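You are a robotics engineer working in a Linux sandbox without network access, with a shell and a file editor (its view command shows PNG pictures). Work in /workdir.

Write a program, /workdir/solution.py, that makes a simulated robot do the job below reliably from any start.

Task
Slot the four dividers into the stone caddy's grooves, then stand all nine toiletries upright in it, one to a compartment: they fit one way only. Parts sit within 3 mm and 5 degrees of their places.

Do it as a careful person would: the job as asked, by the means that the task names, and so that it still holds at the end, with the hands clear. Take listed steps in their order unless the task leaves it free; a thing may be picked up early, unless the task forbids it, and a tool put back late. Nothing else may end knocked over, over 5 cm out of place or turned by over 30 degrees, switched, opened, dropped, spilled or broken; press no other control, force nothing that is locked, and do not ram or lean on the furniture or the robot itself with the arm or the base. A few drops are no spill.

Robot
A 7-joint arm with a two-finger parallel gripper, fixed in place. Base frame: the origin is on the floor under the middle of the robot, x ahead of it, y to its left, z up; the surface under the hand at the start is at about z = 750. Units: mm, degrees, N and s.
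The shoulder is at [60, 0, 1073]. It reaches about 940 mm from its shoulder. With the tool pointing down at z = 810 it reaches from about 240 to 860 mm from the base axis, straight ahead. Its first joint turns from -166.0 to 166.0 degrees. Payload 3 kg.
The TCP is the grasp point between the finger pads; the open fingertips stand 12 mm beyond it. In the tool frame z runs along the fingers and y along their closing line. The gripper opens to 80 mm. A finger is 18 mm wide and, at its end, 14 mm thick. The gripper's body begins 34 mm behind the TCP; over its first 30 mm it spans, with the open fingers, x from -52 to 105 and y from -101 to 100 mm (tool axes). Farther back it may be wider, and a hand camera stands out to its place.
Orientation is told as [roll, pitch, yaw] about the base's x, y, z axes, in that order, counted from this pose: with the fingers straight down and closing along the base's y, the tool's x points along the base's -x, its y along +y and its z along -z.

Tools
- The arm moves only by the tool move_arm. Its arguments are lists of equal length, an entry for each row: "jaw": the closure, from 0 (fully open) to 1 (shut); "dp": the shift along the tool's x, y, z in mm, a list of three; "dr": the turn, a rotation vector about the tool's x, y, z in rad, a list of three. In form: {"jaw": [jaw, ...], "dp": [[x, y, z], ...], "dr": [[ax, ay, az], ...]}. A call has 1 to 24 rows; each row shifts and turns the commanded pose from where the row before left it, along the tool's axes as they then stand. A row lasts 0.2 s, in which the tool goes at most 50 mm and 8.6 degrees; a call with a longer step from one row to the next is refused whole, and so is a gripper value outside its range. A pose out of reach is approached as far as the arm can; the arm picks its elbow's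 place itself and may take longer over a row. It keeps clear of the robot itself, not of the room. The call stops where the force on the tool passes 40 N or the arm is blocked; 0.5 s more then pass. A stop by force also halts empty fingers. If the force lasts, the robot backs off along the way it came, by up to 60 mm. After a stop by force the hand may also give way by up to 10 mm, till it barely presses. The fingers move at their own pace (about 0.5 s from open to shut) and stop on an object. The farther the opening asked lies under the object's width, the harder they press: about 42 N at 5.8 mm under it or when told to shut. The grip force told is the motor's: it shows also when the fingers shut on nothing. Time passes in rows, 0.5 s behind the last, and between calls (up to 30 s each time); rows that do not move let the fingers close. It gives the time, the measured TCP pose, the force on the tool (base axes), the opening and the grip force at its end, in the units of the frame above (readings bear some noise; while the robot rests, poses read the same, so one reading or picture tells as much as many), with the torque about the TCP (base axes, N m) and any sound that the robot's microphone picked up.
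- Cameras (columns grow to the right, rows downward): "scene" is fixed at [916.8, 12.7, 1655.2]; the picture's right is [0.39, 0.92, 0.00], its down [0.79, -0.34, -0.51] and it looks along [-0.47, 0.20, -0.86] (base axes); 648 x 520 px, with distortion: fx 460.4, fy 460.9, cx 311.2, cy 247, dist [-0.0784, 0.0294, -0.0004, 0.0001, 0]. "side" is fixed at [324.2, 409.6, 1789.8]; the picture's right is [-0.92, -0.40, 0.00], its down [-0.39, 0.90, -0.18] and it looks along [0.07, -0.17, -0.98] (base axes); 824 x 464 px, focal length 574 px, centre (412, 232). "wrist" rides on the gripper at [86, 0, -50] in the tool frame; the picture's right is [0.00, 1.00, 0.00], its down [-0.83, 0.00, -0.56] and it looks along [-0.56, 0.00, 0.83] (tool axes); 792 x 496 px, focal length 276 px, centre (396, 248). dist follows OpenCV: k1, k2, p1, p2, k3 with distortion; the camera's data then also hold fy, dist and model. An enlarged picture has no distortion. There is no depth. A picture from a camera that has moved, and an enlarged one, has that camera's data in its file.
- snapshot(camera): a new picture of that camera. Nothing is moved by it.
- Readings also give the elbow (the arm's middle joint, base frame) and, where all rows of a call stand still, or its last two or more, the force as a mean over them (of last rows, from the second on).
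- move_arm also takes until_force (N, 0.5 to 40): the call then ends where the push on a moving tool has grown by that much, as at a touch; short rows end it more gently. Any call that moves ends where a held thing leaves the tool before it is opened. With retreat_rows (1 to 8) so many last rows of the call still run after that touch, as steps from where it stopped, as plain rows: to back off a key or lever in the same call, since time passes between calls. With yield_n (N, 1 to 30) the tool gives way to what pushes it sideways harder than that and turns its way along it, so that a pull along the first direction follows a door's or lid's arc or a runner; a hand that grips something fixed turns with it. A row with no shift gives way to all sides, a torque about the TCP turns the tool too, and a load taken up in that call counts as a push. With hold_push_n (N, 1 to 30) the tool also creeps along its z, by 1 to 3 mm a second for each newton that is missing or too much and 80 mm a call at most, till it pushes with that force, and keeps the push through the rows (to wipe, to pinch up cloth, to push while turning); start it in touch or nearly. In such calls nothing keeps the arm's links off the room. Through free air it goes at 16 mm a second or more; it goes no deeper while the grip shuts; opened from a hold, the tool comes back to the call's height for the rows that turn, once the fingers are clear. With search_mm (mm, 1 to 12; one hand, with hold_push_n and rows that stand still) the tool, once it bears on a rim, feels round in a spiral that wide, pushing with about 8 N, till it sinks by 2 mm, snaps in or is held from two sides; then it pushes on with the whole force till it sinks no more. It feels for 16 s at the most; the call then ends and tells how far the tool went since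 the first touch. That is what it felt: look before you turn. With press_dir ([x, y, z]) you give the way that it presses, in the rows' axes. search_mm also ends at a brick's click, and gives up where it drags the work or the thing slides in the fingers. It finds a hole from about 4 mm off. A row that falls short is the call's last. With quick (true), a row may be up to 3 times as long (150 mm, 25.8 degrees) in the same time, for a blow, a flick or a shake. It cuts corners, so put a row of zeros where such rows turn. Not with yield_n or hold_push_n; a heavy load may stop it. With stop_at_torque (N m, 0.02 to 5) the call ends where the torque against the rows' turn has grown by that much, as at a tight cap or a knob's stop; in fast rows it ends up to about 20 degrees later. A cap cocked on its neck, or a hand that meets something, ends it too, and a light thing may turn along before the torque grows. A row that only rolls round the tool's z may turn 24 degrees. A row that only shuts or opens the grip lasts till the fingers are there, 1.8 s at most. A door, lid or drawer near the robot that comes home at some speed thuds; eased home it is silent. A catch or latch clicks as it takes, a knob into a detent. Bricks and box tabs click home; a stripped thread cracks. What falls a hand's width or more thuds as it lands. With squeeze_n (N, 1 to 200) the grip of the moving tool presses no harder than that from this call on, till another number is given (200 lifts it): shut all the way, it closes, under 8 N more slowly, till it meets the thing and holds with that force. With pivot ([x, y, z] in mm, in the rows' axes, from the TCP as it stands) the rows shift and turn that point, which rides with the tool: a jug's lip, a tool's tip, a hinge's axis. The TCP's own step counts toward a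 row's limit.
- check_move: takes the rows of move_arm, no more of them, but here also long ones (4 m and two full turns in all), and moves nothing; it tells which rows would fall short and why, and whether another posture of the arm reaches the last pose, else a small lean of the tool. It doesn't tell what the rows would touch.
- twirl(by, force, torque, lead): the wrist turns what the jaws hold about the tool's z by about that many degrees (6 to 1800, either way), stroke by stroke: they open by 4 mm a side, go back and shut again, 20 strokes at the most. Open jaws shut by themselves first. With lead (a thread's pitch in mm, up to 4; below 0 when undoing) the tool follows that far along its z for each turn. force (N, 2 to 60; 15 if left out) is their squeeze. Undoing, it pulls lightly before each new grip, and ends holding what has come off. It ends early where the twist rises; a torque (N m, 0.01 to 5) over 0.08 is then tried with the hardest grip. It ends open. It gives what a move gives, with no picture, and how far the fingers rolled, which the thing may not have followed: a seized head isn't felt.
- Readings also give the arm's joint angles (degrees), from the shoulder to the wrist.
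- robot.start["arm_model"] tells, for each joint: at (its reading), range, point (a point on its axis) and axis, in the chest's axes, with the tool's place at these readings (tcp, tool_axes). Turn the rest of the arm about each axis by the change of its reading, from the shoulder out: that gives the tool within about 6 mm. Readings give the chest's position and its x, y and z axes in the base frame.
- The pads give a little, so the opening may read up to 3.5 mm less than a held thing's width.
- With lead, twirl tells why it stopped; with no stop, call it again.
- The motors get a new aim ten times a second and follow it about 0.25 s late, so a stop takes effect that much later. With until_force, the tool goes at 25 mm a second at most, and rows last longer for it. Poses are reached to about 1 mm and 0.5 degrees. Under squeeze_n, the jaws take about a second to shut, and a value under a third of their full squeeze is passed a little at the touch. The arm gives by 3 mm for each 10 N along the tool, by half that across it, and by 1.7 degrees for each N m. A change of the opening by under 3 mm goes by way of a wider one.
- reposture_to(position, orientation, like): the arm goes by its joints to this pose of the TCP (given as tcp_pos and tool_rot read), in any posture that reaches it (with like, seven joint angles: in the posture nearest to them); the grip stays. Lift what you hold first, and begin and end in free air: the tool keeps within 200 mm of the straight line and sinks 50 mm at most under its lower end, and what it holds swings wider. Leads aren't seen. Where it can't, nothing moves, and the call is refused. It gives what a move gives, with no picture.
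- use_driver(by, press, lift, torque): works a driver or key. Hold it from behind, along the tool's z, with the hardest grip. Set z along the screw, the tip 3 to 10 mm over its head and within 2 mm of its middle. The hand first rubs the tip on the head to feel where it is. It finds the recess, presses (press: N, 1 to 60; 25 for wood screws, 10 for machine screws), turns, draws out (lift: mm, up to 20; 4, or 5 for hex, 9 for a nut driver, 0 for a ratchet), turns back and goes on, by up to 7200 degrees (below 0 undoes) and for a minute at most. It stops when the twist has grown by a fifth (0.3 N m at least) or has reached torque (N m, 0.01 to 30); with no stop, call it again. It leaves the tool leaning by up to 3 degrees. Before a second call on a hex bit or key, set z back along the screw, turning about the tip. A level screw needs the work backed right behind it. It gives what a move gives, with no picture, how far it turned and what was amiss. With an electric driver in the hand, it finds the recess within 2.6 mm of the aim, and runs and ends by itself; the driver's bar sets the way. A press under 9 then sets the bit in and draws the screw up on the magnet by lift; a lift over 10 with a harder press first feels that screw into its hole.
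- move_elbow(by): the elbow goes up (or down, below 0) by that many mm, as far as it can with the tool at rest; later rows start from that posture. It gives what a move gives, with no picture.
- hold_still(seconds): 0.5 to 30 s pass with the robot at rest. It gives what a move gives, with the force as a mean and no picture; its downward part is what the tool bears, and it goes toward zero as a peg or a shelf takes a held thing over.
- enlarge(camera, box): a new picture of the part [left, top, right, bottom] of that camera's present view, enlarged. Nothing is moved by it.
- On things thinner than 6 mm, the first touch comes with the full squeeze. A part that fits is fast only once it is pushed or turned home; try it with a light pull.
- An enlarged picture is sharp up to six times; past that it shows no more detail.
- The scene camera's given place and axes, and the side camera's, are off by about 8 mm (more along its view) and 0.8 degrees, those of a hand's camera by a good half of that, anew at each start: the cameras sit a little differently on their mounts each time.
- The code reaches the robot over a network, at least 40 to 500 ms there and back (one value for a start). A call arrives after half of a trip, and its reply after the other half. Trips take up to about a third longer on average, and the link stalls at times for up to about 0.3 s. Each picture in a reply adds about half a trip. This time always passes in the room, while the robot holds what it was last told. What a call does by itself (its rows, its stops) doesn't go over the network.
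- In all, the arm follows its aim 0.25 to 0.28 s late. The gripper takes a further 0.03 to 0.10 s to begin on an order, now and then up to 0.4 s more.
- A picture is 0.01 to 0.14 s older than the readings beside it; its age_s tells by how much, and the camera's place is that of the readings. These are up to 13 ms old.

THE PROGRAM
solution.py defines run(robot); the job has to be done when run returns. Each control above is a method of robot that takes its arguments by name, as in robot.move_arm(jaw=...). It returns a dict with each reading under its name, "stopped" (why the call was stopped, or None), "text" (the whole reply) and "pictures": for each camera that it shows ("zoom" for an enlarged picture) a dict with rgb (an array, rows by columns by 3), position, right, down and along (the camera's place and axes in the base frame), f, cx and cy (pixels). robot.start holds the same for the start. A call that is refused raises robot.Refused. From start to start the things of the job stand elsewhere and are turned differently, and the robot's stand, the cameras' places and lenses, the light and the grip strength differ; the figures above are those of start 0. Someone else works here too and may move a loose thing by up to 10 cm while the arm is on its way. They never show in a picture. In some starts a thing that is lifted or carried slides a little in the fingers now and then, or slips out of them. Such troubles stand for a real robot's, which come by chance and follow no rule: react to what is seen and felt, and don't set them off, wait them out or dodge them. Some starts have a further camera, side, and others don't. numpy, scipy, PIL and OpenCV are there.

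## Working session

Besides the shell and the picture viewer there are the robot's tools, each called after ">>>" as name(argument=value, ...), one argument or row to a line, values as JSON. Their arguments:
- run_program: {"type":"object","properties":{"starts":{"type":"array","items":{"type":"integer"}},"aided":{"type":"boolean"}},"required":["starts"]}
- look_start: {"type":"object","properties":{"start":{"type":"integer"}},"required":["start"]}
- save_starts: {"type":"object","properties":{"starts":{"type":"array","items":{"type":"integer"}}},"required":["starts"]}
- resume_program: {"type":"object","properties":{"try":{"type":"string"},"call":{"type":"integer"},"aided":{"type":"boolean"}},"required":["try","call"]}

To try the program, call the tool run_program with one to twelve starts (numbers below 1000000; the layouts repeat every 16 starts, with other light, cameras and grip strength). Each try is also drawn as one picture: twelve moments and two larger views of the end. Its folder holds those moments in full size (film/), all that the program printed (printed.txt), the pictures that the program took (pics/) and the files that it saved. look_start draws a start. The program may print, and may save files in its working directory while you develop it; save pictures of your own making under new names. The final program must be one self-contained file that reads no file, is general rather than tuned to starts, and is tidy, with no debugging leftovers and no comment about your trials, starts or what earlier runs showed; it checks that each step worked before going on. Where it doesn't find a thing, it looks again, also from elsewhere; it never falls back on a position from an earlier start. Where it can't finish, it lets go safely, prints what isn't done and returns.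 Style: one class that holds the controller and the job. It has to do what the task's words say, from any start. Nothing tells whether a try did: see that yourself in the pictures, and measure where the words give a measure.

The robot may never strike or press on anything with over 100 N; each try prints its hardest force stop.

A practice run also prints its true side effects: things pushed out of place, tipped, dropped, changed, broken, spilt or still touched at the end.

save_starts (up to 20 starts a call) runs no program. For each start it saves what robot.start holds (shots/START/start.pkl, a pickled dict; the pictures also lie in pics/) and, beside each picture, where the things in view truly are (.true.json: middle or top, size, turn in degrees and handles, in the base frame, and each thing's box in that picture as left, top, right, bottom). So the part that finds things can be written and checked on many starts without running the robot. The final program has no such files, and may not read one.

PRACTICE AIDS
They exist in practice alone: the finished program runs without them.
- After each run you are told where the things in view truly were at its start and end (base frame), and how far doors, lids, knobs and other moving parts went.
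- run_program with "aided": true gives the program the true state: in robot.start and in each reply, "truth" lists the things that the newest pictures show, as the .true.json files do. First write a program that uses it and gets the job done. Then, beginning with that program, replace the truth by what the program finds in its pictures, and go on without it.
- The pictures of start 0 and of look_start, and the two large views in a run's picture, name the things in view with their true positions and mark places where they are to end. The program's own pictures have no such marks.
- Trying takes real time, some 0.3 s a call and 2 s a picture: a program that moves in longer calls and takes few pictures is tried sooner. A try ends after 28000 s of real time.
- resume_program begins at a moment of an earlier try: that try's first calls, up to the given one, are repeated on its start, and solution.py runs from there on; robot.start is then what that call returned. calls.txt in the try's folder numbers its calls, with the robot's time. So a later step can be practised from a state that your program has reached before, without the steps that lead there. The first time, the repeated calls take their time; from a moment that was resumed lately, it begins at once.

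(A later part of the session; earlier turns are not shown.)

>>> run_program(
  starts=[116,117,120,121,122,125,126,127],
  aided=true,
)

```text
start 116: the program ran to its end; ended at 1289 s after 732 calls; force stops 0; side effects: none; picture: runs/025_start116/film.png
truly, at the start (base frame, mm): long divider middle [489.0, 192.0, 774.0], turned -45.0 degrees; short divider middle [630.0, 50.0, 774.0], turned 135.0 degrees; long divider middle [660.0, 80.0, 774.0], turned 135.0 degrees; short divider middle [518.0, 221.0, 774.0], turned -45.0 degrees; cold cream jar middle [753.0, 103.0, 784.0], turned -45.0 degrees; lip balm middle [579.0, 390.0, 791.0], turned 116.0 degrees; soap carton middle [379.0, 288.0, 794.0], turned 133.0 degrees; cotton bud box middle [817.0, 156.0, 799.0], turned 56.0 degrees; nail polish middle [858.0, -60.0, 790.0], turned -23.0 degrees; scent bottle middle [458.0, 515.0, 795.0], turned 145.0 degrees; rose water bottle middle [764.0, 380.0, 801.0], turned 137.0 degrees; talc tin middle [432.0, 402.0, 816.0], turned -110.0 degrees; hair oil bottle middle [508.0, 433.0, 819.0], turned -4.0 degrees; black work board middle [640.0, 202.0, 760.0], turned -45.0 degrees; stone caddy middle [675.0, 237.0, 779.0], turned -45.0 degrees
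truly, at the end (base frame, mm): long divider middle [650.0, 212.0, 784.0], turned -45.0 degrees; short divider middle [657.0, 255.0, 784.0], turned 45.0 degrees; long divider middle [682.0, 243.0, 784.0], turned -45.0 degrees; short divider middle [702.0, 209.0, 784.0], turned 45.0 degrees; cold cream jar middle [708.0, 259.0, 794.0], turned -42.0 degrees; lip balm middle [679.0, 161.0, 801.0], turned 88.0 degrees; soap carton middle [741.0, 224.0, 804.0], turned 135.0 degrees; cotton bud box middle [667.0, 299.0, 809.0], turned 135.0 degrees; nail polish middle [705.0, 187.0, 809.0], turned -45.0 degrees; scent bottle middle [395.0, 554.0, 762.0], turned -86.0 degrees; rose water bottle middle [644.0, 197.0, 820.0], turned 135.0 degrees; talc tin middle [671.0, 223.0, 826.0], turned 136.0 degrees; hair oil bottle middle [631.0, 264.0, 829.0], turned -18.0 degrees; stone caddy middle [675.0, 237.0, 779.0], turned -45.0 degrees; black work board middle [640.0, 202.0, 760.0], turned -45.0 degrees; kettle lid middle [880.0, 522.0, 925.0], turned 32.0 degrees
truly, parts that move: cutlery drawer slides from 0 (shut) to 310 (open) mm: 0 at the start, 0 to 0 on the way, 0 at the end; sundries drawer slides from 0 (shut) to 310 (open) mm: 0 at the start, 0 to 0 on the way, 0 at the end
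Setback: the soap carton slipped out of the fingers.
   INJECTED SLIP at row 17 w 0.0
Setback: the soap carton slipped out of the fingers.
Setback: the cotton bud box isn't clear to take where it was seen.
Setback: the scent bottle slipped out of the fingers.
Not in the caddy: scent bottle
calls 732 pics 134 sim 1288.8 real 1166 cpu 80

start 117: the program ran to its end; ended at 2697 s after 1418 calls; force stops 0; side effects: cd cream was dropped, not set down; cd soap was dropped, not set down; cd scent was dropped, not set down; picture: runs/025_start117/film.png
truly, at the start (base frame, mm): long divider middle [489.0, 192.0, 774.0], turned -45.0 degrees; short divider middle [630.0, 50.0, 774.0], turned 135.0 degrees; long divider middle [660.0, 80.0, 774.0], turned 135.0 degrees; short divider middle [518.0, 222.0, 774.0], turned -45.0 degrees; cold cream jar middle [916.0, -61.0, 775.0], turned 4.0 degrees; lip balm middle [319.0, 352.0, 762.0], turned 43.0 degrees; soap carton middle [537.0, 311.0, 794.0], turned 35.0 degrees; cotton bud box middle [812.0, 69.0, 799.0], turned -23.0 degrees; nail polish middle [872.0, 106.0, 799.0], turned 10.0 degrees; scent bottle middle [429.0, 469.0, 795.0], turned -51.0 degrees; rose water bottle middle [892.0, 210.0, 801.0], turned 68.0 degrees; talc tin middle [614.0, 364.0, 816.0], turned -61.0 degrees; hair oil bottle middle [504.0, 449.0, 819.0], turned -31.0 degrees; right wardrobe door middle [215.0, 767.0, 1231.0], turned to 0.0 degrees (shut 0.0, open 86.0)
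truly, at the end (base frame, mm): long divider middle [650.0, 212.0, 784.0], turned -45.0 degrees; short divider middle [703.0, 210.0, 784.0], turned 45.0 degrees; long divider middle [682.0, 243.0, 784.0], turned -45.0 degrees; short divider middle [658.0, 255.0, 784.0], turned 45.0 degrees; cold cream jar middle [707.0, 259.0, 794.0], turned 26.0 degrees; lip balm middle [680.0, 160.0, 801.0], turned 38.0 degrees; soap carton middle [743.0, 223.0, 804.0], turned -45.0 degrees; cotton bud box middle [667.0, 299.0, 809.0], turned -45.0 degrees; nail polish middle [706.0, 187.0, 809.0], turned -44.0 degrees; scent bottle middle [605.0, 237.0, 814.0], turned -45.0 degrees; rose water bottle middle [644.0, 195.0, 820.0], turned 135.0 degrees; talc tin middle [671.0, 223.0, 826.0], turned -45.0 degrees; hair oil bottle middle [632.0, 263.0, 829.0], turned -52.0 degrees; stone caddy middle [675.0, 237.0, 779.0], turned -45.0 degrees; black work board middle [640.0, 202.0, 760.0], turned -45.0 degrees; cutlery drawer middle [610.0, 306.0, 638.0], slid to 0.0 (shut 0.0, open 310.0)
truly, parts that move: right wardrobe door turns from 0 (shut) to 86 (open) degrees: 0 at the start, 0 to 0 on the way, 0 at the end; cutlery drawer slides from 0 (shut) to 310 (open) mm: 0 at the start, 0 to 0 on the way, 0 at the end; sundries drawer slides from 0 (shut) to 310 (open) mm: 0 at the start, 0 to 0 on the way, 0 at the end

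Setback: the lip balm slipped out of the fingers.
   INJECTED SLIP at row 5 w 0.1
Setback: the soap carton slipped out of the fingers.
   INJECTED SLIP at row 13 w 0.0
Setback: the scent bottle slipped out of the fingers.
   INJECTED SLIP at row 7 w 0.1
Setback: the talc tin slipped out of the fingers.
   INJECTED SLIP at row 8 w 0.1
Setback: the hair oil bottle slipped out of the fingers.
Done: four dividers and nine toiletries are in the caddy.
calls 1418 pics 279 sim 2696.2 real 2238 cpu 187

start 120: the program ran to its end; ended at 2230 s after 1245 calls; force stops 0; side effects: none; picture: runs/025_start120/film.png
truly, at the start (base frame, mm): long divider middle [160.0, 481.0, 774.0], turned 0.0 degrees; short divider middle [360.0, 481.0, 774.0], turned 180.0 degrees; long divider middle [360.0, 523.0, 774.0], turned 180.0 degrees; short divider middle [160.0, 523.0, 774.0], turned 0.0 degrees; cold cream jar middle [425.0, 572.0, 784.0], turned -155.0 degrees; lip balm middle [-86.0, 478.0, 782.0], turned 77.0 degrees; soap carton middle [19.0, 608.0, 794.0], turned -99.0 degrees; cotton bud box middle [527.0, 649.0, 799.0], turned -164.0 degrees; nail polish middle [430.0, 645.0, 799.0], turned -85.0 degrees; scent bottle middle [2.0, 532.0, 804.0], turned -56.0 degrees; rose water bottle middle [412.0, 802.0, 762.0], turned 160.0 degrees; talc tin middle [90.0, 662.0, 816.0], turned -177.0 degrees; hair oil bottle middle [32.0, 459.0, 819.0], turned 81.0 degrees; right wardrobe door middle [-440.0, 694.0, 1231.0], turned to 0.0 degrees (shut 0.0, open 86.0)
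truly, at the end (base frame, mm): long divider middle [260.0, 610.0, 784.0], turned 0.0 degrees; short divider middle [299.0, 645.0, 784.0], turned 90.0 degrees; long divider middle [260.0, 654.0, 784.0], turned 0.0 degrees; short divider middle [235.0, 644.0, 784.0], turned 90.0 degrees; cold cream jar middle [266.0, 682.0, 794.0], turned -142.0 degrees; lip balm middle [317.0, 595.0, 801.0], turned 37.0 degrees; soap carton middle [317.0, 684.0, 804.0], turned 0.0 degrees; cotton bud box middle [210.0, 683.0, 809.0], turned -180.0 degrees; nail polish middle [317.0, 632.0, 809.0], turned 0.0 degrees; scent bottle middle [210.0, 594.0, 814.0], turned -1.0 degrees; rose water bottle middle [268.0, 594.0, 820.0], turned -1.0 degrees; talc tin middle [267.0, 632.0, 826.0], turned -180.0 degrees; hair oil bottle middle [211.0, 632.0, 829.0], turned 16.0 degrees; stone caddy middle [260.0, 645.0, 779.0], turned 0.0 degrees; black work board middle [260.0, 595.0, 760.0], turned 0.0 degrees; kettle lid middle [203.0, 991.0, 925.0], turned 77.0 degrees
truly, parts that move: right wardrobe door turns from 0 (shut) to 86 (open) degrees: 0 at the start, 0 to 0 on the way, 0 at the end
he fingers.
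   INJECTED SLIP at row 16 w 0.0
Setback: the cotton bud box slipped out of the fingers.
   INJECTED SLIP at row 0 w 0.1
Setback: the scent bottle slipped out of the fingers.
Setback: the rose water bottle slipped out of the fingers.
Setback: the rose water bottle slipped out of the fingers.
   INJECTED SLIP at row 5 w 0.0
Setback: the hair oil bottle slipped out of the fingers.
Done: four dividers and nine toiletries are in the caddy.
calls 1245 pics 246 sim 2230.2 real 1937 cpu 166

start 121: the program ran to its end; ended at 2658 s after 1355 calls; force stops 0; side effects: none; picture: runs/025_start121/film.png
truly, at the start (base frame, mm): long divider middle [418.0, 262.0, 774.0], turned -45.0 degrees; short divider middle [559.0, 121.0, 774.0], turned 135.0 degrees; long divider middle [589.0, 151.0, 774.0], turned 135.0 degrees; short divider middle [448.0, 292.0, 774.0], turned -45.0 degrees; cold cream jar middle [696.0, 25.0, 784.0], turned -51.0 degrees; lip balm middle [349.0, 533.0, 763.0], turned 39.0 degrees; soap carton middle [438.0, 375.0, 794.0], turned 139.0 degrees; cotton bud box middle [760.0, 193.0, 799.0], turned -163.0 degrees; nail polish middle [820.0, 148.0, 799.0], turned 1.0 degrees; scent bottle middle [322.0, 379.0, 804.0], turned 104.0 degrees; rose water bottle middle [695.0, 432.0, 801.0], turned -28.0 degrees; talc tin middle [553.0, 423.0, 816.0], turned -134.0 degrees; hair oil bottle middle [419.0, 439.0, 819.0], turned 73.0 degrees; black work board middle [569.0, 272.0, 760.0], turned -45.0 degrees; stone caddy middle [605.0, 308.0, 779.0], turned -45.0 degrees
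truly, at the end (base frame, mm): long divider middle [611.0, 314.0, 784.0], turned -45.0 degrees; short divider middle [632.0, 280.0, 784.0], turned 45.0 degrees; long divider middle [580.0, 283.0, 784.0], turned -45.0 degrees; short divider middle [587.0, 326.0, 784.0], turned 45.0 degrees; cold cream jar middle [636.0, 329.0, 794.0], turned -20.0 degrees; lip balm middle [609.0, 231.0, 801.0], turned -3.0 degrees; soap carton middle [672.0, 294.0, 804.0], turned 135.0 degrees; cotton bud box middle [596.0, 369.0, 809.0], turned 135.0 degrees; nail polish middle [635.0, 258.0, 809.0], turned -46.0 degrees; scent bottle middle [534.0, 307.0, 814.0], turned 134.0 degrees; rose water bottle middle [573.0, 267.0, 820.0], turned -45.0 degrees; talc tin middle [600.0, 294.0, 826.0], turned -44.0 degrees; hair oil bottle middle [560.0, 334.0, 829.0], turned 53.0 degrees; stone caddy middle [605.0, 308.0, 779.0], turned -45.0 degrees; black work board middle [569.0, 272.0, 760.0], turned -45.0 degrees; kettle lid middle [809.0, 593.0, 925.0], turned 32.0 degrees
truly, parts that move: cutlery drawer slides from 0 (shut) to 310 (open) mm: 0 at the start, 0 to 0 on the way, 0 at the end; sundries drawer slides from 0 (shut) to 310 (open) mm: 0 at the start, 0 to 0 on the way, 0 at the end
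pped out of the fingers.
   INJECTED SLIP at row 10 w 0.0
Setback: the scent bottle slipped out of the fingers.
Setback: the scent bottle slipped out of the fingers.
   INJECTED SLIP at row 4 w 0.0
Setback: the talc tin slipped out of the fingers.
Setback: the hair oil bottle slipped out of the fingers.
   INJECTED SLIP at row 4 w 0.1
Setback: the hair oil bottle slipped out of the fingers.
Done: four dividers and nine toiletries are in the caddy.
calls 1355 pics 283 sim 2657.8 real 2252 cpu 228

start 122: the program ran to its end; ended at 1531 s after 916 calls; force stops 0; side effects: none; picture: runs/025_start122/film.png
truly, at the start (base frame, mm): long divider middle [559.0, 333.0, 774.0], turned -45.0 degrees; short divider middle [701.0, 192.0, 774.0], turned 135.0 degrees; long divider middle [730.0, 221.0, 774.0], turned 135.0 degrees; short divider middle [589.0, 363.0, 774.0], turned -45.0 degrees; cold cream jar middle [826.0, 134.0, 784.0], turned 70.0 degrees; lip balm middle [501.0, 434.0, 791.0], turned -17.0 degrees; soap carton middle [612.0, 563.0, 794.0], turned 17.0 degrees; cotton bud box middle [924.0, 59.0, 790.0], turned 58.0 degrees; nail polish middle [932.0, 256.0, 799.0], turned -153.0 degrees; scent bottle middle [517.0, 523.0, 804.0], turned 71.0 degrees; rose water bottle middle [787.0, 529.0, 801.0], turned 118.0 degrees; talc tin middle [591.0, 468.0, 816.0], turned 99.0 degrees; hair oil bottle middle [408.0, 540.0, 810.0], turned -169.0 degrees; black work board middle [711.0, 343.0, 760.0], turned -45.0 degrees; stone caddy middle [746.0, 378.0, 779.0], turned -45.0 degrees
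truly, at the end (base frame, mm): long divider middle [752.0, 385.0, 784.0], turned -45.0 degrees; short divider middle [774.0, 351.0, 784.0], turned 45.0 degrees; long divider middle [721.0, 354.0, 784.0], turned -45.0 degrees; short divider middle [728.0, 396.0, 784.0], turned 45.0 degrees; cold cream jar middle [777.0, 400.0, 794.0], turned 84.0 degrees; lip balm middle [751.0, 302.0, 801.0], turned -120.0 degrees; soap carton middle [813.0, 364.0, 804.0], turned -45.0 degrees; cotton bud box middle [737.0, 440.0, 809.0], turned 135.0 degrees; nail polish middle [777.0, 328.0, 809.0], turned -46.0 degrees; scent bottle middle [674.0, 377.0, 814.0], turned 135.0 degrees; rose water bottle middle [715.0, 338.0, 820.0], turned -46.0 degrees; talc tin middle [742.0, 364.0, 826.0], turned 135.0 degrees; hair oil bottle middle [701.0, 405.0, 829.0], turned 169.0 degrees; stone caddy middle [746.0, 378.0, 779.0], turned -45.0 degrees; black work board middle [711.0, 343.0, 760.0], turned -45.0 degrees; cutlery drawer middle [680.0, 447.0, 638.0], slid to 0.0 (shut 0.0, open 310.0)
truly, parts that move: cutlery drawer slides from 0 (shut) to 310 (open) mm: 0 at the start, 0 to 0 on the way, 0 at the end; sundries drawer slides from 0 (shut) to 310 (open) mm: 0 at the start, 0 to 0 on the way, 0 at the end
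   INJECTED SLIP at row 18 w 0.0
Setback: the long divider slipped out of the fingers.
   INJECTED SLIP at row 0 w 0.0
Setback: the cold cream jar slipped out of the fingers.
   INJECTED SLIP at row 10 w 0.0
Setback: the lip balm slipped out of the fingers.
Done: four dividers and nine toiletries are in the caddy.
calls 916 pics 153 sim 1530.9 real 1366 cpu 71

start 125: the program ran to its end; ended at 872 s after 400 calls; force stops 0; side effects: cd short1 on the floor; picture: runs/025_start125/film.png
truly, at the start (base frame, mm): long divider middle [489.0, 333.0, 774.0], turned -45.0 degrees; short divider middle [630.0, 192.0, 774.0], turned 135.0 degrees; long divider middle [660.0, 221.0, 774.0], turned 135.0 degrees; short divider middle [518.0, 363.0, 774.0], turned -45.0 degrees; cold cream jar middle [935.0, 116.0, 775.0], turned -128.0 degrees; lip balm middle [435.0, 441.0, 791.0], turned -111.0 degrees; soap carton middle [462.0, 527.0, 794.0], turned 153.0 degrees; cotton bud box middle [790.0, 152.0, 799.0], turned 56.0 degrees; nail polish middle [740.0, 251.0, 799.0], turned 62.0 degrees; scent bottle middle [301.0, 527.0, 795.0], turned -65.0 degrees; rose water bottle middle [904.0, 223.0, 810.0], turned 31.0 degrees; talc tin middle [536.0, 413.0, 816.0], turned 32.0 degrees; hair oil bottle middle [379.0, 610.0, 810.0], turned -130.0 degrees
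truly, at the end (base frame, mm): long divider middle [682.0, 385.0, 784.0], turned -45.0 degrees; short divider middle [986.0, -100.0, 2.0], turned -161.0 degrees; long divider middle [651.0, 354.0, 784.0], turned -45.0 degrees; short divider middle [518.0, 363.0, 774.0], turned -45.0 degrees; cold cream jar middle [935.0, 116.0, 775.0], turned -128.0 degrees; lip balm middle [435.0, 441.0, 791.0], turned -111.0 degrees; soap carton middle [462.0, 527.0, 794.0], turned 153.0 degrees; cotton bud box middle [790.0, 152.0, 799.0], turned 56.0 degrees; nail polish middle [740.0, 251.0, 799.0], turned 62.0 degrees; scent bottle middle [301.0, 527.0, 795.0], turned -65.0 degrees; rose water bottle middle [904.0, 223.0, 810.0], turned 31.0 degrees; talc tin middle [382.0, 530.0, 807.0], turned 45.0 degrees; hair oil bottle middle [379.0, 610.0, 810.0], turned -130.0 degrees; stone caddy middle [675.0, 378.0, 779.0], turned -45.0 degrees; black work board middle [640.0, 343.0, 760.0], turned -45.0 degrees; mug middle [1071.0, 152.0, 797.0], turned -80.0 degrees
Setback: the talc tin slipped out of the fingers.
   INJECTED SLIP at row 7 w 0.3
Setback: the long divider slipped out of the fingers.
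   INJECTED SLIP at row 0 w 0.1
Setback: the short divider slipped out of the fingers.
Not in the caddy: short divider, short divider, cold cream jar, lip balm, soap carton, cotton bud box, nail po
calls 400 pics 124 sim 871.4 real 806 cpu 123

start 126: the program ran to its end; ended at 1994 s after 1070 calls; force stops 0; side effects: none; picture: runs/025_start126/film.png
truly, at the start (base frame, mm): long divider middle [524.0, 227.0, 774.0], turned -45.0 degrees; short divider middle [665.0, 86.0, 774.0], turned 135.0 degrees; long divider middle [695.0, 116.0, 774.0], turned 135.0 degrees; short divider middle [554.0, 257.0, 774.0], turned -45.0 degrees; cold cream jar middle [754.0, -19.0, 784.0], turned -63.0 degrees; lip balm middle [436.0, 500.0, 782.0], turned 76.0 degrees; soap carton middle [480.0, 553.0, 785.0], turned 46.0 degrees; cotton bud box middle [868.0, 166.0, 799.0], turned -178.0 degrees; nail polish middle [962.0, -12.0, 790.0], turned -115.0 degrees; scent bottle middle [336.0, 404.0, 795.0], turned -125.0 degrees; rose water bottle middle [772.0, 402.0, 801.0], turned 111.0 degrees; talc tin middle [636.0, 410.0, 816.0], turned -40.0 degrees; hair oil bottle middle [571.0, 352.0, 819.0], turned 62.0 degrees
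truly, at the end (base frame, mm): long divider middle [717.0, 279.0, 784.0], turned -45.0 degrees; short divider middle [739.0, 245.0, 784.0], turned 45.0 degrees; long divider middle [686.0, 248.0, 784.0], turned -45.0 degrees; short divider middle [693.0, 290.0, 784.0], turned 45.0 degrees; cold cream jar middle [743.0, 295.0, 794.0], turned 81.0 degrees; lip balm middle [714.0, 197.0, 801.0], turned 37.0 degrees; soap carton middle [777.0, 259.0, 804.0], turned -45.0 degrees; cotton bud box middle [701.0, 334.0, 809.0], turned 135.0 degrees; nail polish middle [742.0, 223.0, 809.0], turned -46.0 degrees; scent bottle middle [640.0, 272.0, 814.0], turned 135.0 degrees; rose water bottle middle [680.0, 231.0, 820.0], turned 135.0 degrees; talc tin middle [707.0, 257.0, 826.0], turned -46.0 degrees; hair oil bottle middle [668.0, 299.0, 829.0], turned 36.0 degrees; stone caddy middle [711.0, 273.0, 779.0], turned -45.0 degrees; black work board middle [675.0, 237.0, 760.0], turned -45.0 degrees; kettle lid middle [915.0, 558.0, 925.0], turned 32.0 degrees
truly, parts that move: cutlery drawer slides from 0 (shut) to 310 (open) mm: 0 at the start, 0 to 0 on the way, 0 at the end
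ack: the arm didn't get there (None).
   INJECTED SLIP at row 12 w 0.0
Setback: the soap carton slipped out of the fingers.
   INJECTED SLIP at row 0 w 0.0
Setback: the cotton bud box slipped out of the fingers.
   INJECTED SLIP at row 10 w 0.0
Setback: the rose water bottle slipped out of the fingers.
   INJECTED SLIP at row 15 w 0.0
Setback: the hair oil bottle slipped out of the fingers.
Done: four dividers and nine toiletries are in the caddy.
calls 1070 pics 215 sim 1993.5 real 1688 cpu 139

start 127: the program ran to its end; ended at 788 s after 368 calls; force stops 0; side effects: none; picture: runs/025_start127/film.png
truly, at the start (base frame, mm): long divider middle [524.0, 298.0, 774.0], turned -45.0 degrees; short divider middle [665.0, 156.0, 774.0], turned 135.0 degrees; long divider middle [695.0, 186.0, 774.0], turned 135.0 degrees; short divider middle [554.0, 327.0, 774.0], turned -45.0 degrees; cold cream jar middle [777.0, 87.0, 784.0], turned 53.0 degrees; lip balm middle [422.0, 498.0, 782.0], turned 11.0 degrees; soap carton middle [573.0, 417.0, 794.0], turned 35.0 degrees; cotton bud box middle [890.0, 185.0, 799.0], turned 164.0 degrees; nail polish middle [841.0, 134.0, 799.0], turned -63.0 degrees; scent bottle middle [457.0, 590.0, 795.0], turned 36.0 degrees; rose water bottle middle [646.0, 496.0, 810.0], turned 26.0 degrees; talc tin middle [453.0, 411.0, 816.0], turned 166.0 degrees; hair oil bottle middle [485.0, 638.0, 769.0], turned 34.0 degrees
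truly, at the end (base frame, mm): long divider middle [686.0, 319.0, 784.0], turned -45.0 degrees; short divider middle [719.0, 271.0, 814.0], turned 72.0 degrees; long divider middle [718.0, 349.0, 784.0], turned -45.0 degrees; short divider middle [554.0, 327.0, 774.0], turned -45.0 degrees; cold cream jar middle [777.0, 87.0, 784.0], turned 53.0 degrees; lip balm middle [422.0, 498.0, 782.0], turned 11.0 degrees; soap carton middle [573.0, 417.0, 794.0], turned 35.0 degrees; cotton bud box middle [890.0, 185.0, 799.0], turned 164.0 degrees; nail polish middle [841.0, 134.0, 799.0], turned -63.0 degrees; scent bottle middle [457.0, 590.0, 795.0], turned 36.0 degrees; rose water bottle middle [646.0, 496.0, 810.0], turned 26.0 degrees; talc tin middle [453.0, 411.0, 816.0], turned 166.0 degrees; hair oil bottle middle [485.0, 638.0, 769.0], turned 34.0 degrees; stone caddy middle [711.0, 343.0, 779.0], turned -45.0 degrees; black work board middle [675.0, 308.0, 760.0], turned -45.0 degrees; mug middle [1107.0, 117.0, 797.0], turned -80.0 degrees
   INJECTED SLIP at row 7 w 0.0
Setback: the long divider slipped out of the fingers.
   INJECTED SLIP at row 9 w 0.0
Setback: the short divider slipped out of the fingers.
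Not in the caddy: short divider, short divider, cold cream jar, lip balm, soap carton, cotton bud box, nail po
calls 368 pics 121 sim 787.7 real 779 cpu 126
```

```bash
cd /workdir; ls; wc -l src/*.py; cat f.sh; cat build.sh; cat ed.py
```

```text
base.py
build.sh
calib.pkl
chk.py
data
dev_tail.py
ds.py
ed.py
exp1.py
f.sh
harvest.py
main.py
mkcl.py
mkho.py
mkov.py
mont.py
pics
rec.py
runs
shapefit.py
shots
show.py
sol_007.py
sol_008.py
sol_023.py
solution.py
src
src_v1
src_v2
src_v3
src_v4
src_v5
src_v6
src_v7
start0
syn.sh
t_a.py
t_arm.py
t_b.py
t_case.py
t_dbg.py
t_drop.py
t_h2.py
t_h3.py
t_hold.py
t_lab.py
t_plan.py
t_prop.py
t_see.py
t_see2.py
t_slide.py
t_stat.py
t_yaw.py
tab.py
v
vis0.py
   350 src/a_geom.py
   311 src/b_vision.py
   647 src/c_see.py
   617 src/d_plan.py
   219 src/e_job.py
  2144 total
f () 
{ 
    grep -v -E "caddy support|^      [a-z]|  refit|calib|^cfg" runs/$1/out.txt | cut -c1-${2:-200}
}
#!/bin/bash
# ./build.sh final | ./build.sh ["dict(divider=.3,toiletry=.3,seed=1)"]
cd /workdir; cat src/[a-z]_*.py > main.py
if [ "$1" = final ]; then cp main.py solution.py; else cat main.py dev_tail.py > solution.py; echo "CFG = ${1:-{\}}" >> solution.py; fi
A,B,C,D,E=['src/%s.py'%n for n in ('a_geom','b_vision','c_see','d_plan','e_job')]
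def sub(f,a,b,n=1):
    s=open(f).read(); assert s.count(a)==n,(f,a,s.count(a)); open(f,'w').write(s.replace(a,b))
def cut(f,a,b,new):
    "replace from a up to (not including) b"
    s=open(f).read(); assert s.count(a)==1,(f,a,s.count(a)); i=s.index(a); k=s.index(b,i+1) if b else len(s); open(f,'w').write(s[:i]+new+s[k:])
```

```bash
cd /workdir; . ./f.sh; f 025_start116 200 | tail -60
```

```text
   #301 STOP stopped in row 9: the held thing left the tool F [-0.7, -0.4, -0.8] w 0.0
Setback: the soap carton slipped out of the fingers.
#319 p54 t546   closely soap carton True guess [-248.4 -173.3    0.2] tilt 0.2 yaw 178.9 ERR [ 0.2  0.4 -0.7] ttilt 0 -> [-248.2 -173.6    0.1] tilt 0.0 yaw 178.9 ERR [-0.1  0.1 -0.8] ttilt 0 True
#319 p54 t546   seek soap carton [-248.2 -173.6    0.1] tilt 0.0 yaw 178.9 ERR [-0.1  0.1 -0.8] ttilt 0 cpu 4
#319 p54 t546 survey cott=0.88 nail=0.76 scen=0.73 rose=0.88 talc=0.80 hair=0.76 F:soap=0.97
#319 p54 t546 MOVE soap carton to [57. 38. 10.] up 1.0 cost 1.6 tilt 0/0 w 29/41 tcp [-0. -0. 68.] cpu 0
#332 p57 t568   grip 0.95 d [-0.7  0.  -0.4] [-0.  -0.1  0. ] w 28.7 F [-0.1 -0.1  0.2]  178.9 ERR [ 0.5  0.3 -0.8] ttilt 0
   INJECTED SLIP at row 17 w 0.0
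Setback: the soap carton slipped out of the fingers.
#353 p64 t613   closely soap carton True guess [ -3.4 -22.3  63.4] tilt 67.8 yaw -4.5 ERR [-0.  -0.4 -0.5] ttilt 68 -> [ -3.6 -22.2  62.9] tilt 68.3 yaw -4.7 ERR [-0.1 -0.2 -1. ] ttilt 68 False
#353 p64 t613   seek soap carton [ -3.6 -22.2  62.9] tilt 68.3 yaw -4.7 ERR [-0.1 -0.2 -1. ] ttilt 68 cpu 6
#353 p64 t613 survey cott=0.88 nail=0.77 scen=0.71 rose=0.88 talc=0.83 hair=0.79 F:soap=0.45
#353 p64 t613 MOVE soap carton to [-175.  -35.    0.] up 1.0 cost 47.2 tilt 20/48 w 29/41 tcp [ 0.  13.5 49. ] cpu 1
#366 p67 t635   grip 0.89 d [ 0.3  0.1 -0.6] [ 0. -0.  0.] w 28.9 F [-0.   0.  -0.1]  -4.5 ERR [-0.3  0.2 -0.7] ttilt 68
#369 p68 t643   hold True 0.93 0.93  -59.9 ERR [ 0.   0.2 -0.7] ttilt 0
#378 p68 t660   lower True steps 7 off [-0.2 -0.3  0.1] F [-0.7 -0.6  3.3] maxlat 0.9 maxT 0.07  
#395 p75 t691 label soap carton True [-175.1  -35.3   -0.1] tilt 0.0 yaw -60.0 ERR [-0.5  0.  -1. ] ttilt 0
#395 p75 t691 MOVE soap carton to [57. 38. 10.] up 1.0 cost 6.9 tilt 10/10 w 29/41 tcp [-0.  7. 68.] cpu 0
#408 p78 t713   grip 0.94 d [-1.6 -0.  -0.9] [-0.   0.1 -0. ] w 28.7 F [-0.3 -0.1  0.3]  -60.1 ERR [-0.4 -0.4 -0.8] ttilt 1
#411 p79 t720   hold True 0.94 0.84  -0.1 ERR [ 0.6  0.1 -0.6] ttilt 1
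#434 p79 t756   lower True steps 21 off [-0.5  0.4  0.3] F [0.2 0.6 4.8] maxlat 0.7 maxT 0.09  
#438 p80 t762 MOVE cotton bud box to [-50.  38.  10.] up 1.0 cost 0.2 tilt 0/0 w 51/63 tcp [-0.  0. 68.] cpu 0
#444 p82 t771   NOT THERE None
Setback: the cotton bud box isn't clear to take where it was seen.
#454 p85 t787 survey nail=0.79 scen=0.69 rose=0.88 talc=0.80 hair=0.77 F:cott=0.90
#454 p85 t787 MOVE cotton bud box to [-50.  38.  10.] up 1.0 cost 0.3 tilt 0/0 w 51/63 tcp [-0.  0. 68.] cpu 0
#467 p88 t807   grip 0.96 d [ 0.6  0.  -0.5] [-0.   0.3  0. ] w 50.3 F [ 0.2 -0.1 -0. ]  100.4 ERR [ 0.2 -0.1 -0.7] ttilt 0
#470 p89 t814   hold True 0.96 0.96  179.8 ERR [ 0.2  0.1 -0.3] ttilt 0
#493 p89 t850   lower True steps 21 off [-0.2 -0.3  0.5] F [-0.3 -0.5  4.8] maxlat 0.6 maxT 0.10  
#497 p90 t856 MOVE nail polish to [ 57. -13.  10.] up 1.0 cost 1.7 tilt 10/10 w 15/27 tcp [ 0. -0. 68.] cpu 0
#510 p93 t876   grip 0.72 d [-0.8  0.1 -0.4] [-0.   0.2  0. ] w 14.4 F [ 0.1 -0.1 -0.1]  -158.2 ERR [ 0.1  0.5 -1. ] ttilt 0
#513 p94 t884   hold True 0.78 0.69  -179.7 ERR [ 0.3  0.3 -0.7] ttilt 0
#536 p94 t920   lower True steps 21 off [ 0.2 -0.1 -0.1] F [-0.9  1.1  4.1] maxlat 1.4 maxT 0.06  
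#540 p95 t926 MOVE scent bottle to [-50. -51.  10.] up 1.0 cost 0.8 tilt 0/0 w 18/30 tcp [-0.  0. 78.] cpu 0
#554 p98 t950   grip 0.76 d [-0.2  0.   0.1] [-0.  -0.   1.5] w 17.5 F [-0.1 -0.1  0.3]  -172.1 ERR [-0.1  0.3 -0.8] ttilt 0
   #556 STOP stopped in row 10: the held thing left the tool F [0.8, -0.8, 0.6] w 0.2
Setback: the scent bottle slipped out of the fingers.
#574 p105 t994   closely scent bottle True guess [-422.7   25.8    3.3] tilt 89.7 yaw -41.3 ERR [-0.2  0.4 -0.6] ttilt 90 -> [-422.2   25.5    3.6] tilt 90.0 yaw 138.9 ERR [ 0.  -0.1 -0.3] ttilt 90 Tr
#574 p105 t994   seek scent bottle [-422.2   25.5    3.6] tilt 90.0 yaw 138.9 ERR [ 0.  -0.1 -0.3] ttilt 90 cpu 6
#574 p105 t994 survey rose=0.85 talc=0.84 hair=0.78 F:scen=0.74
#574 p105 t994 DRAG scent bottle [-422.2   25.5    3.6] tilt 90.0 yaw 138.9 ERR [ 0.  -0.1 -0.3] ttilt 90 None cpu 4
#574 p105 t994 MOVE rose water bottle to [  7. -51.  10.] up 1.0 cost 1.2 tilt 10/10 w 20/32 tcp [-0. -0. 95.] cpu 0
#587 p108 t1026   grip 0.61 d [-1.7  0.  -0.1] [-0. -0.  0.] w 19.6 F [ 0.1 -0.1  0.2]  -177.4 ERR [ 0.1  0.  -1. ] ttilt 0
#590 p109 t1033   hold True 0.70 0.65  179.8 ERR [ 0.8 -0.1 -1. ] ttilt 0
#613 p109 t1070   lower True steps 21 off [-0.1 -0.6  0.1] F [ 1.3 -0.1  5.1] maxlat 1.3 maxT 0.07  
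#617 p110 t1076 MOVE talc tin to [  7. -13.  10.] up 1.0 cost 1.8 tilt 0/0 w 26/38 tcp [ -0.   0. 112.] cpu 0
#631 p113 t1096   grip 0.85 d [-0.8  0.3 -0.2] [-0.1 -0.   1.5] w 25.0 F [0.2 0.4 0.2]  113.8 ERR [-0.4  0.6 -0.9] ttilt 0
#634 p114 t1105   hold True 0.87 0.83  0.1 ERR [ 0.4  0.2 -0.4] ttilt 0
#656 p114 t1141   lower True steps 20 off [ 0.3 -0.   0.4] F [-0.2  0.3  2.8] maxlat 0.5 maxT 0.06  
#660 p115 t1146 MOVE hair oil bottle to [-50. -13.  10.] up 1.0 cost 0.4 tilt 0/0 w 20/32 tcp [  0.  -0. 113.] cpu 0
#673 p118 t1165   grip 0.78 d [ 0.1  0.1 -0.2] [-0.  -0.1  0. ] w 19.3 F [ 0.1 -0.1 -0. ]  43.3 ERR [ 0.4  0.4 -0.9] ttilt 0
#678 p121 t1172   hold True 0.60 0.56 0.60 0.61  30.1 ERR [ 0.1 -0.5 -1. ] ttilt 0
#701 p121 t1212   lower True steps 21 off [0.1 0.1 0.1] F [-0.8  0.3  5.4] maxlat 0.8 maxT 0.07  
#714 p126 t1237 INSPECT cold=0.90/0.5 lip =0.75/0.3 soap=0.94/0.3 cott=0.95/0.5 nail=0.84/0.2 rose=0.74/0.3 talc=0.82/0.3 hair=0.74/0.5
#714 p126 t1237 DRAG scent bottle [-422.2   25.5    3.6] tilt 90.0 yaw 138.9 ERR [ 0.  -0.1 -0.3] ttilt 90 None cpu 4
#723 p130 t1263 INSPECT cold=0.87/0.6 lip =0.75/0.2 soap=0.94/0.3 cott=0.95/0.6 nail=0.85/0.3 rose=0.75/0.2 talc=0.78/0.3 hair=0.74/0.5
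#723 p130 t1263 DRAG scent bottle [-422.2   25.5    3.6] tilt 90.0 yaw 138.9 ERR [ 0.  -0.1 -0.3] ttilt 90 None cpu 4
#732 p134 t1289 INSPECT cold=0.90/0.5 lip =0.70/0.1 soap=0.94/0.3 cott=0.96/0.6 nail=0.84/0.5 rose=0.75/0.3 talc=0.80/0.3 hair=0.76/0.4
Not in the caddy: scent bottle
calls 732 pics 134 sim 1288.8 real 1166 cpu 80
```

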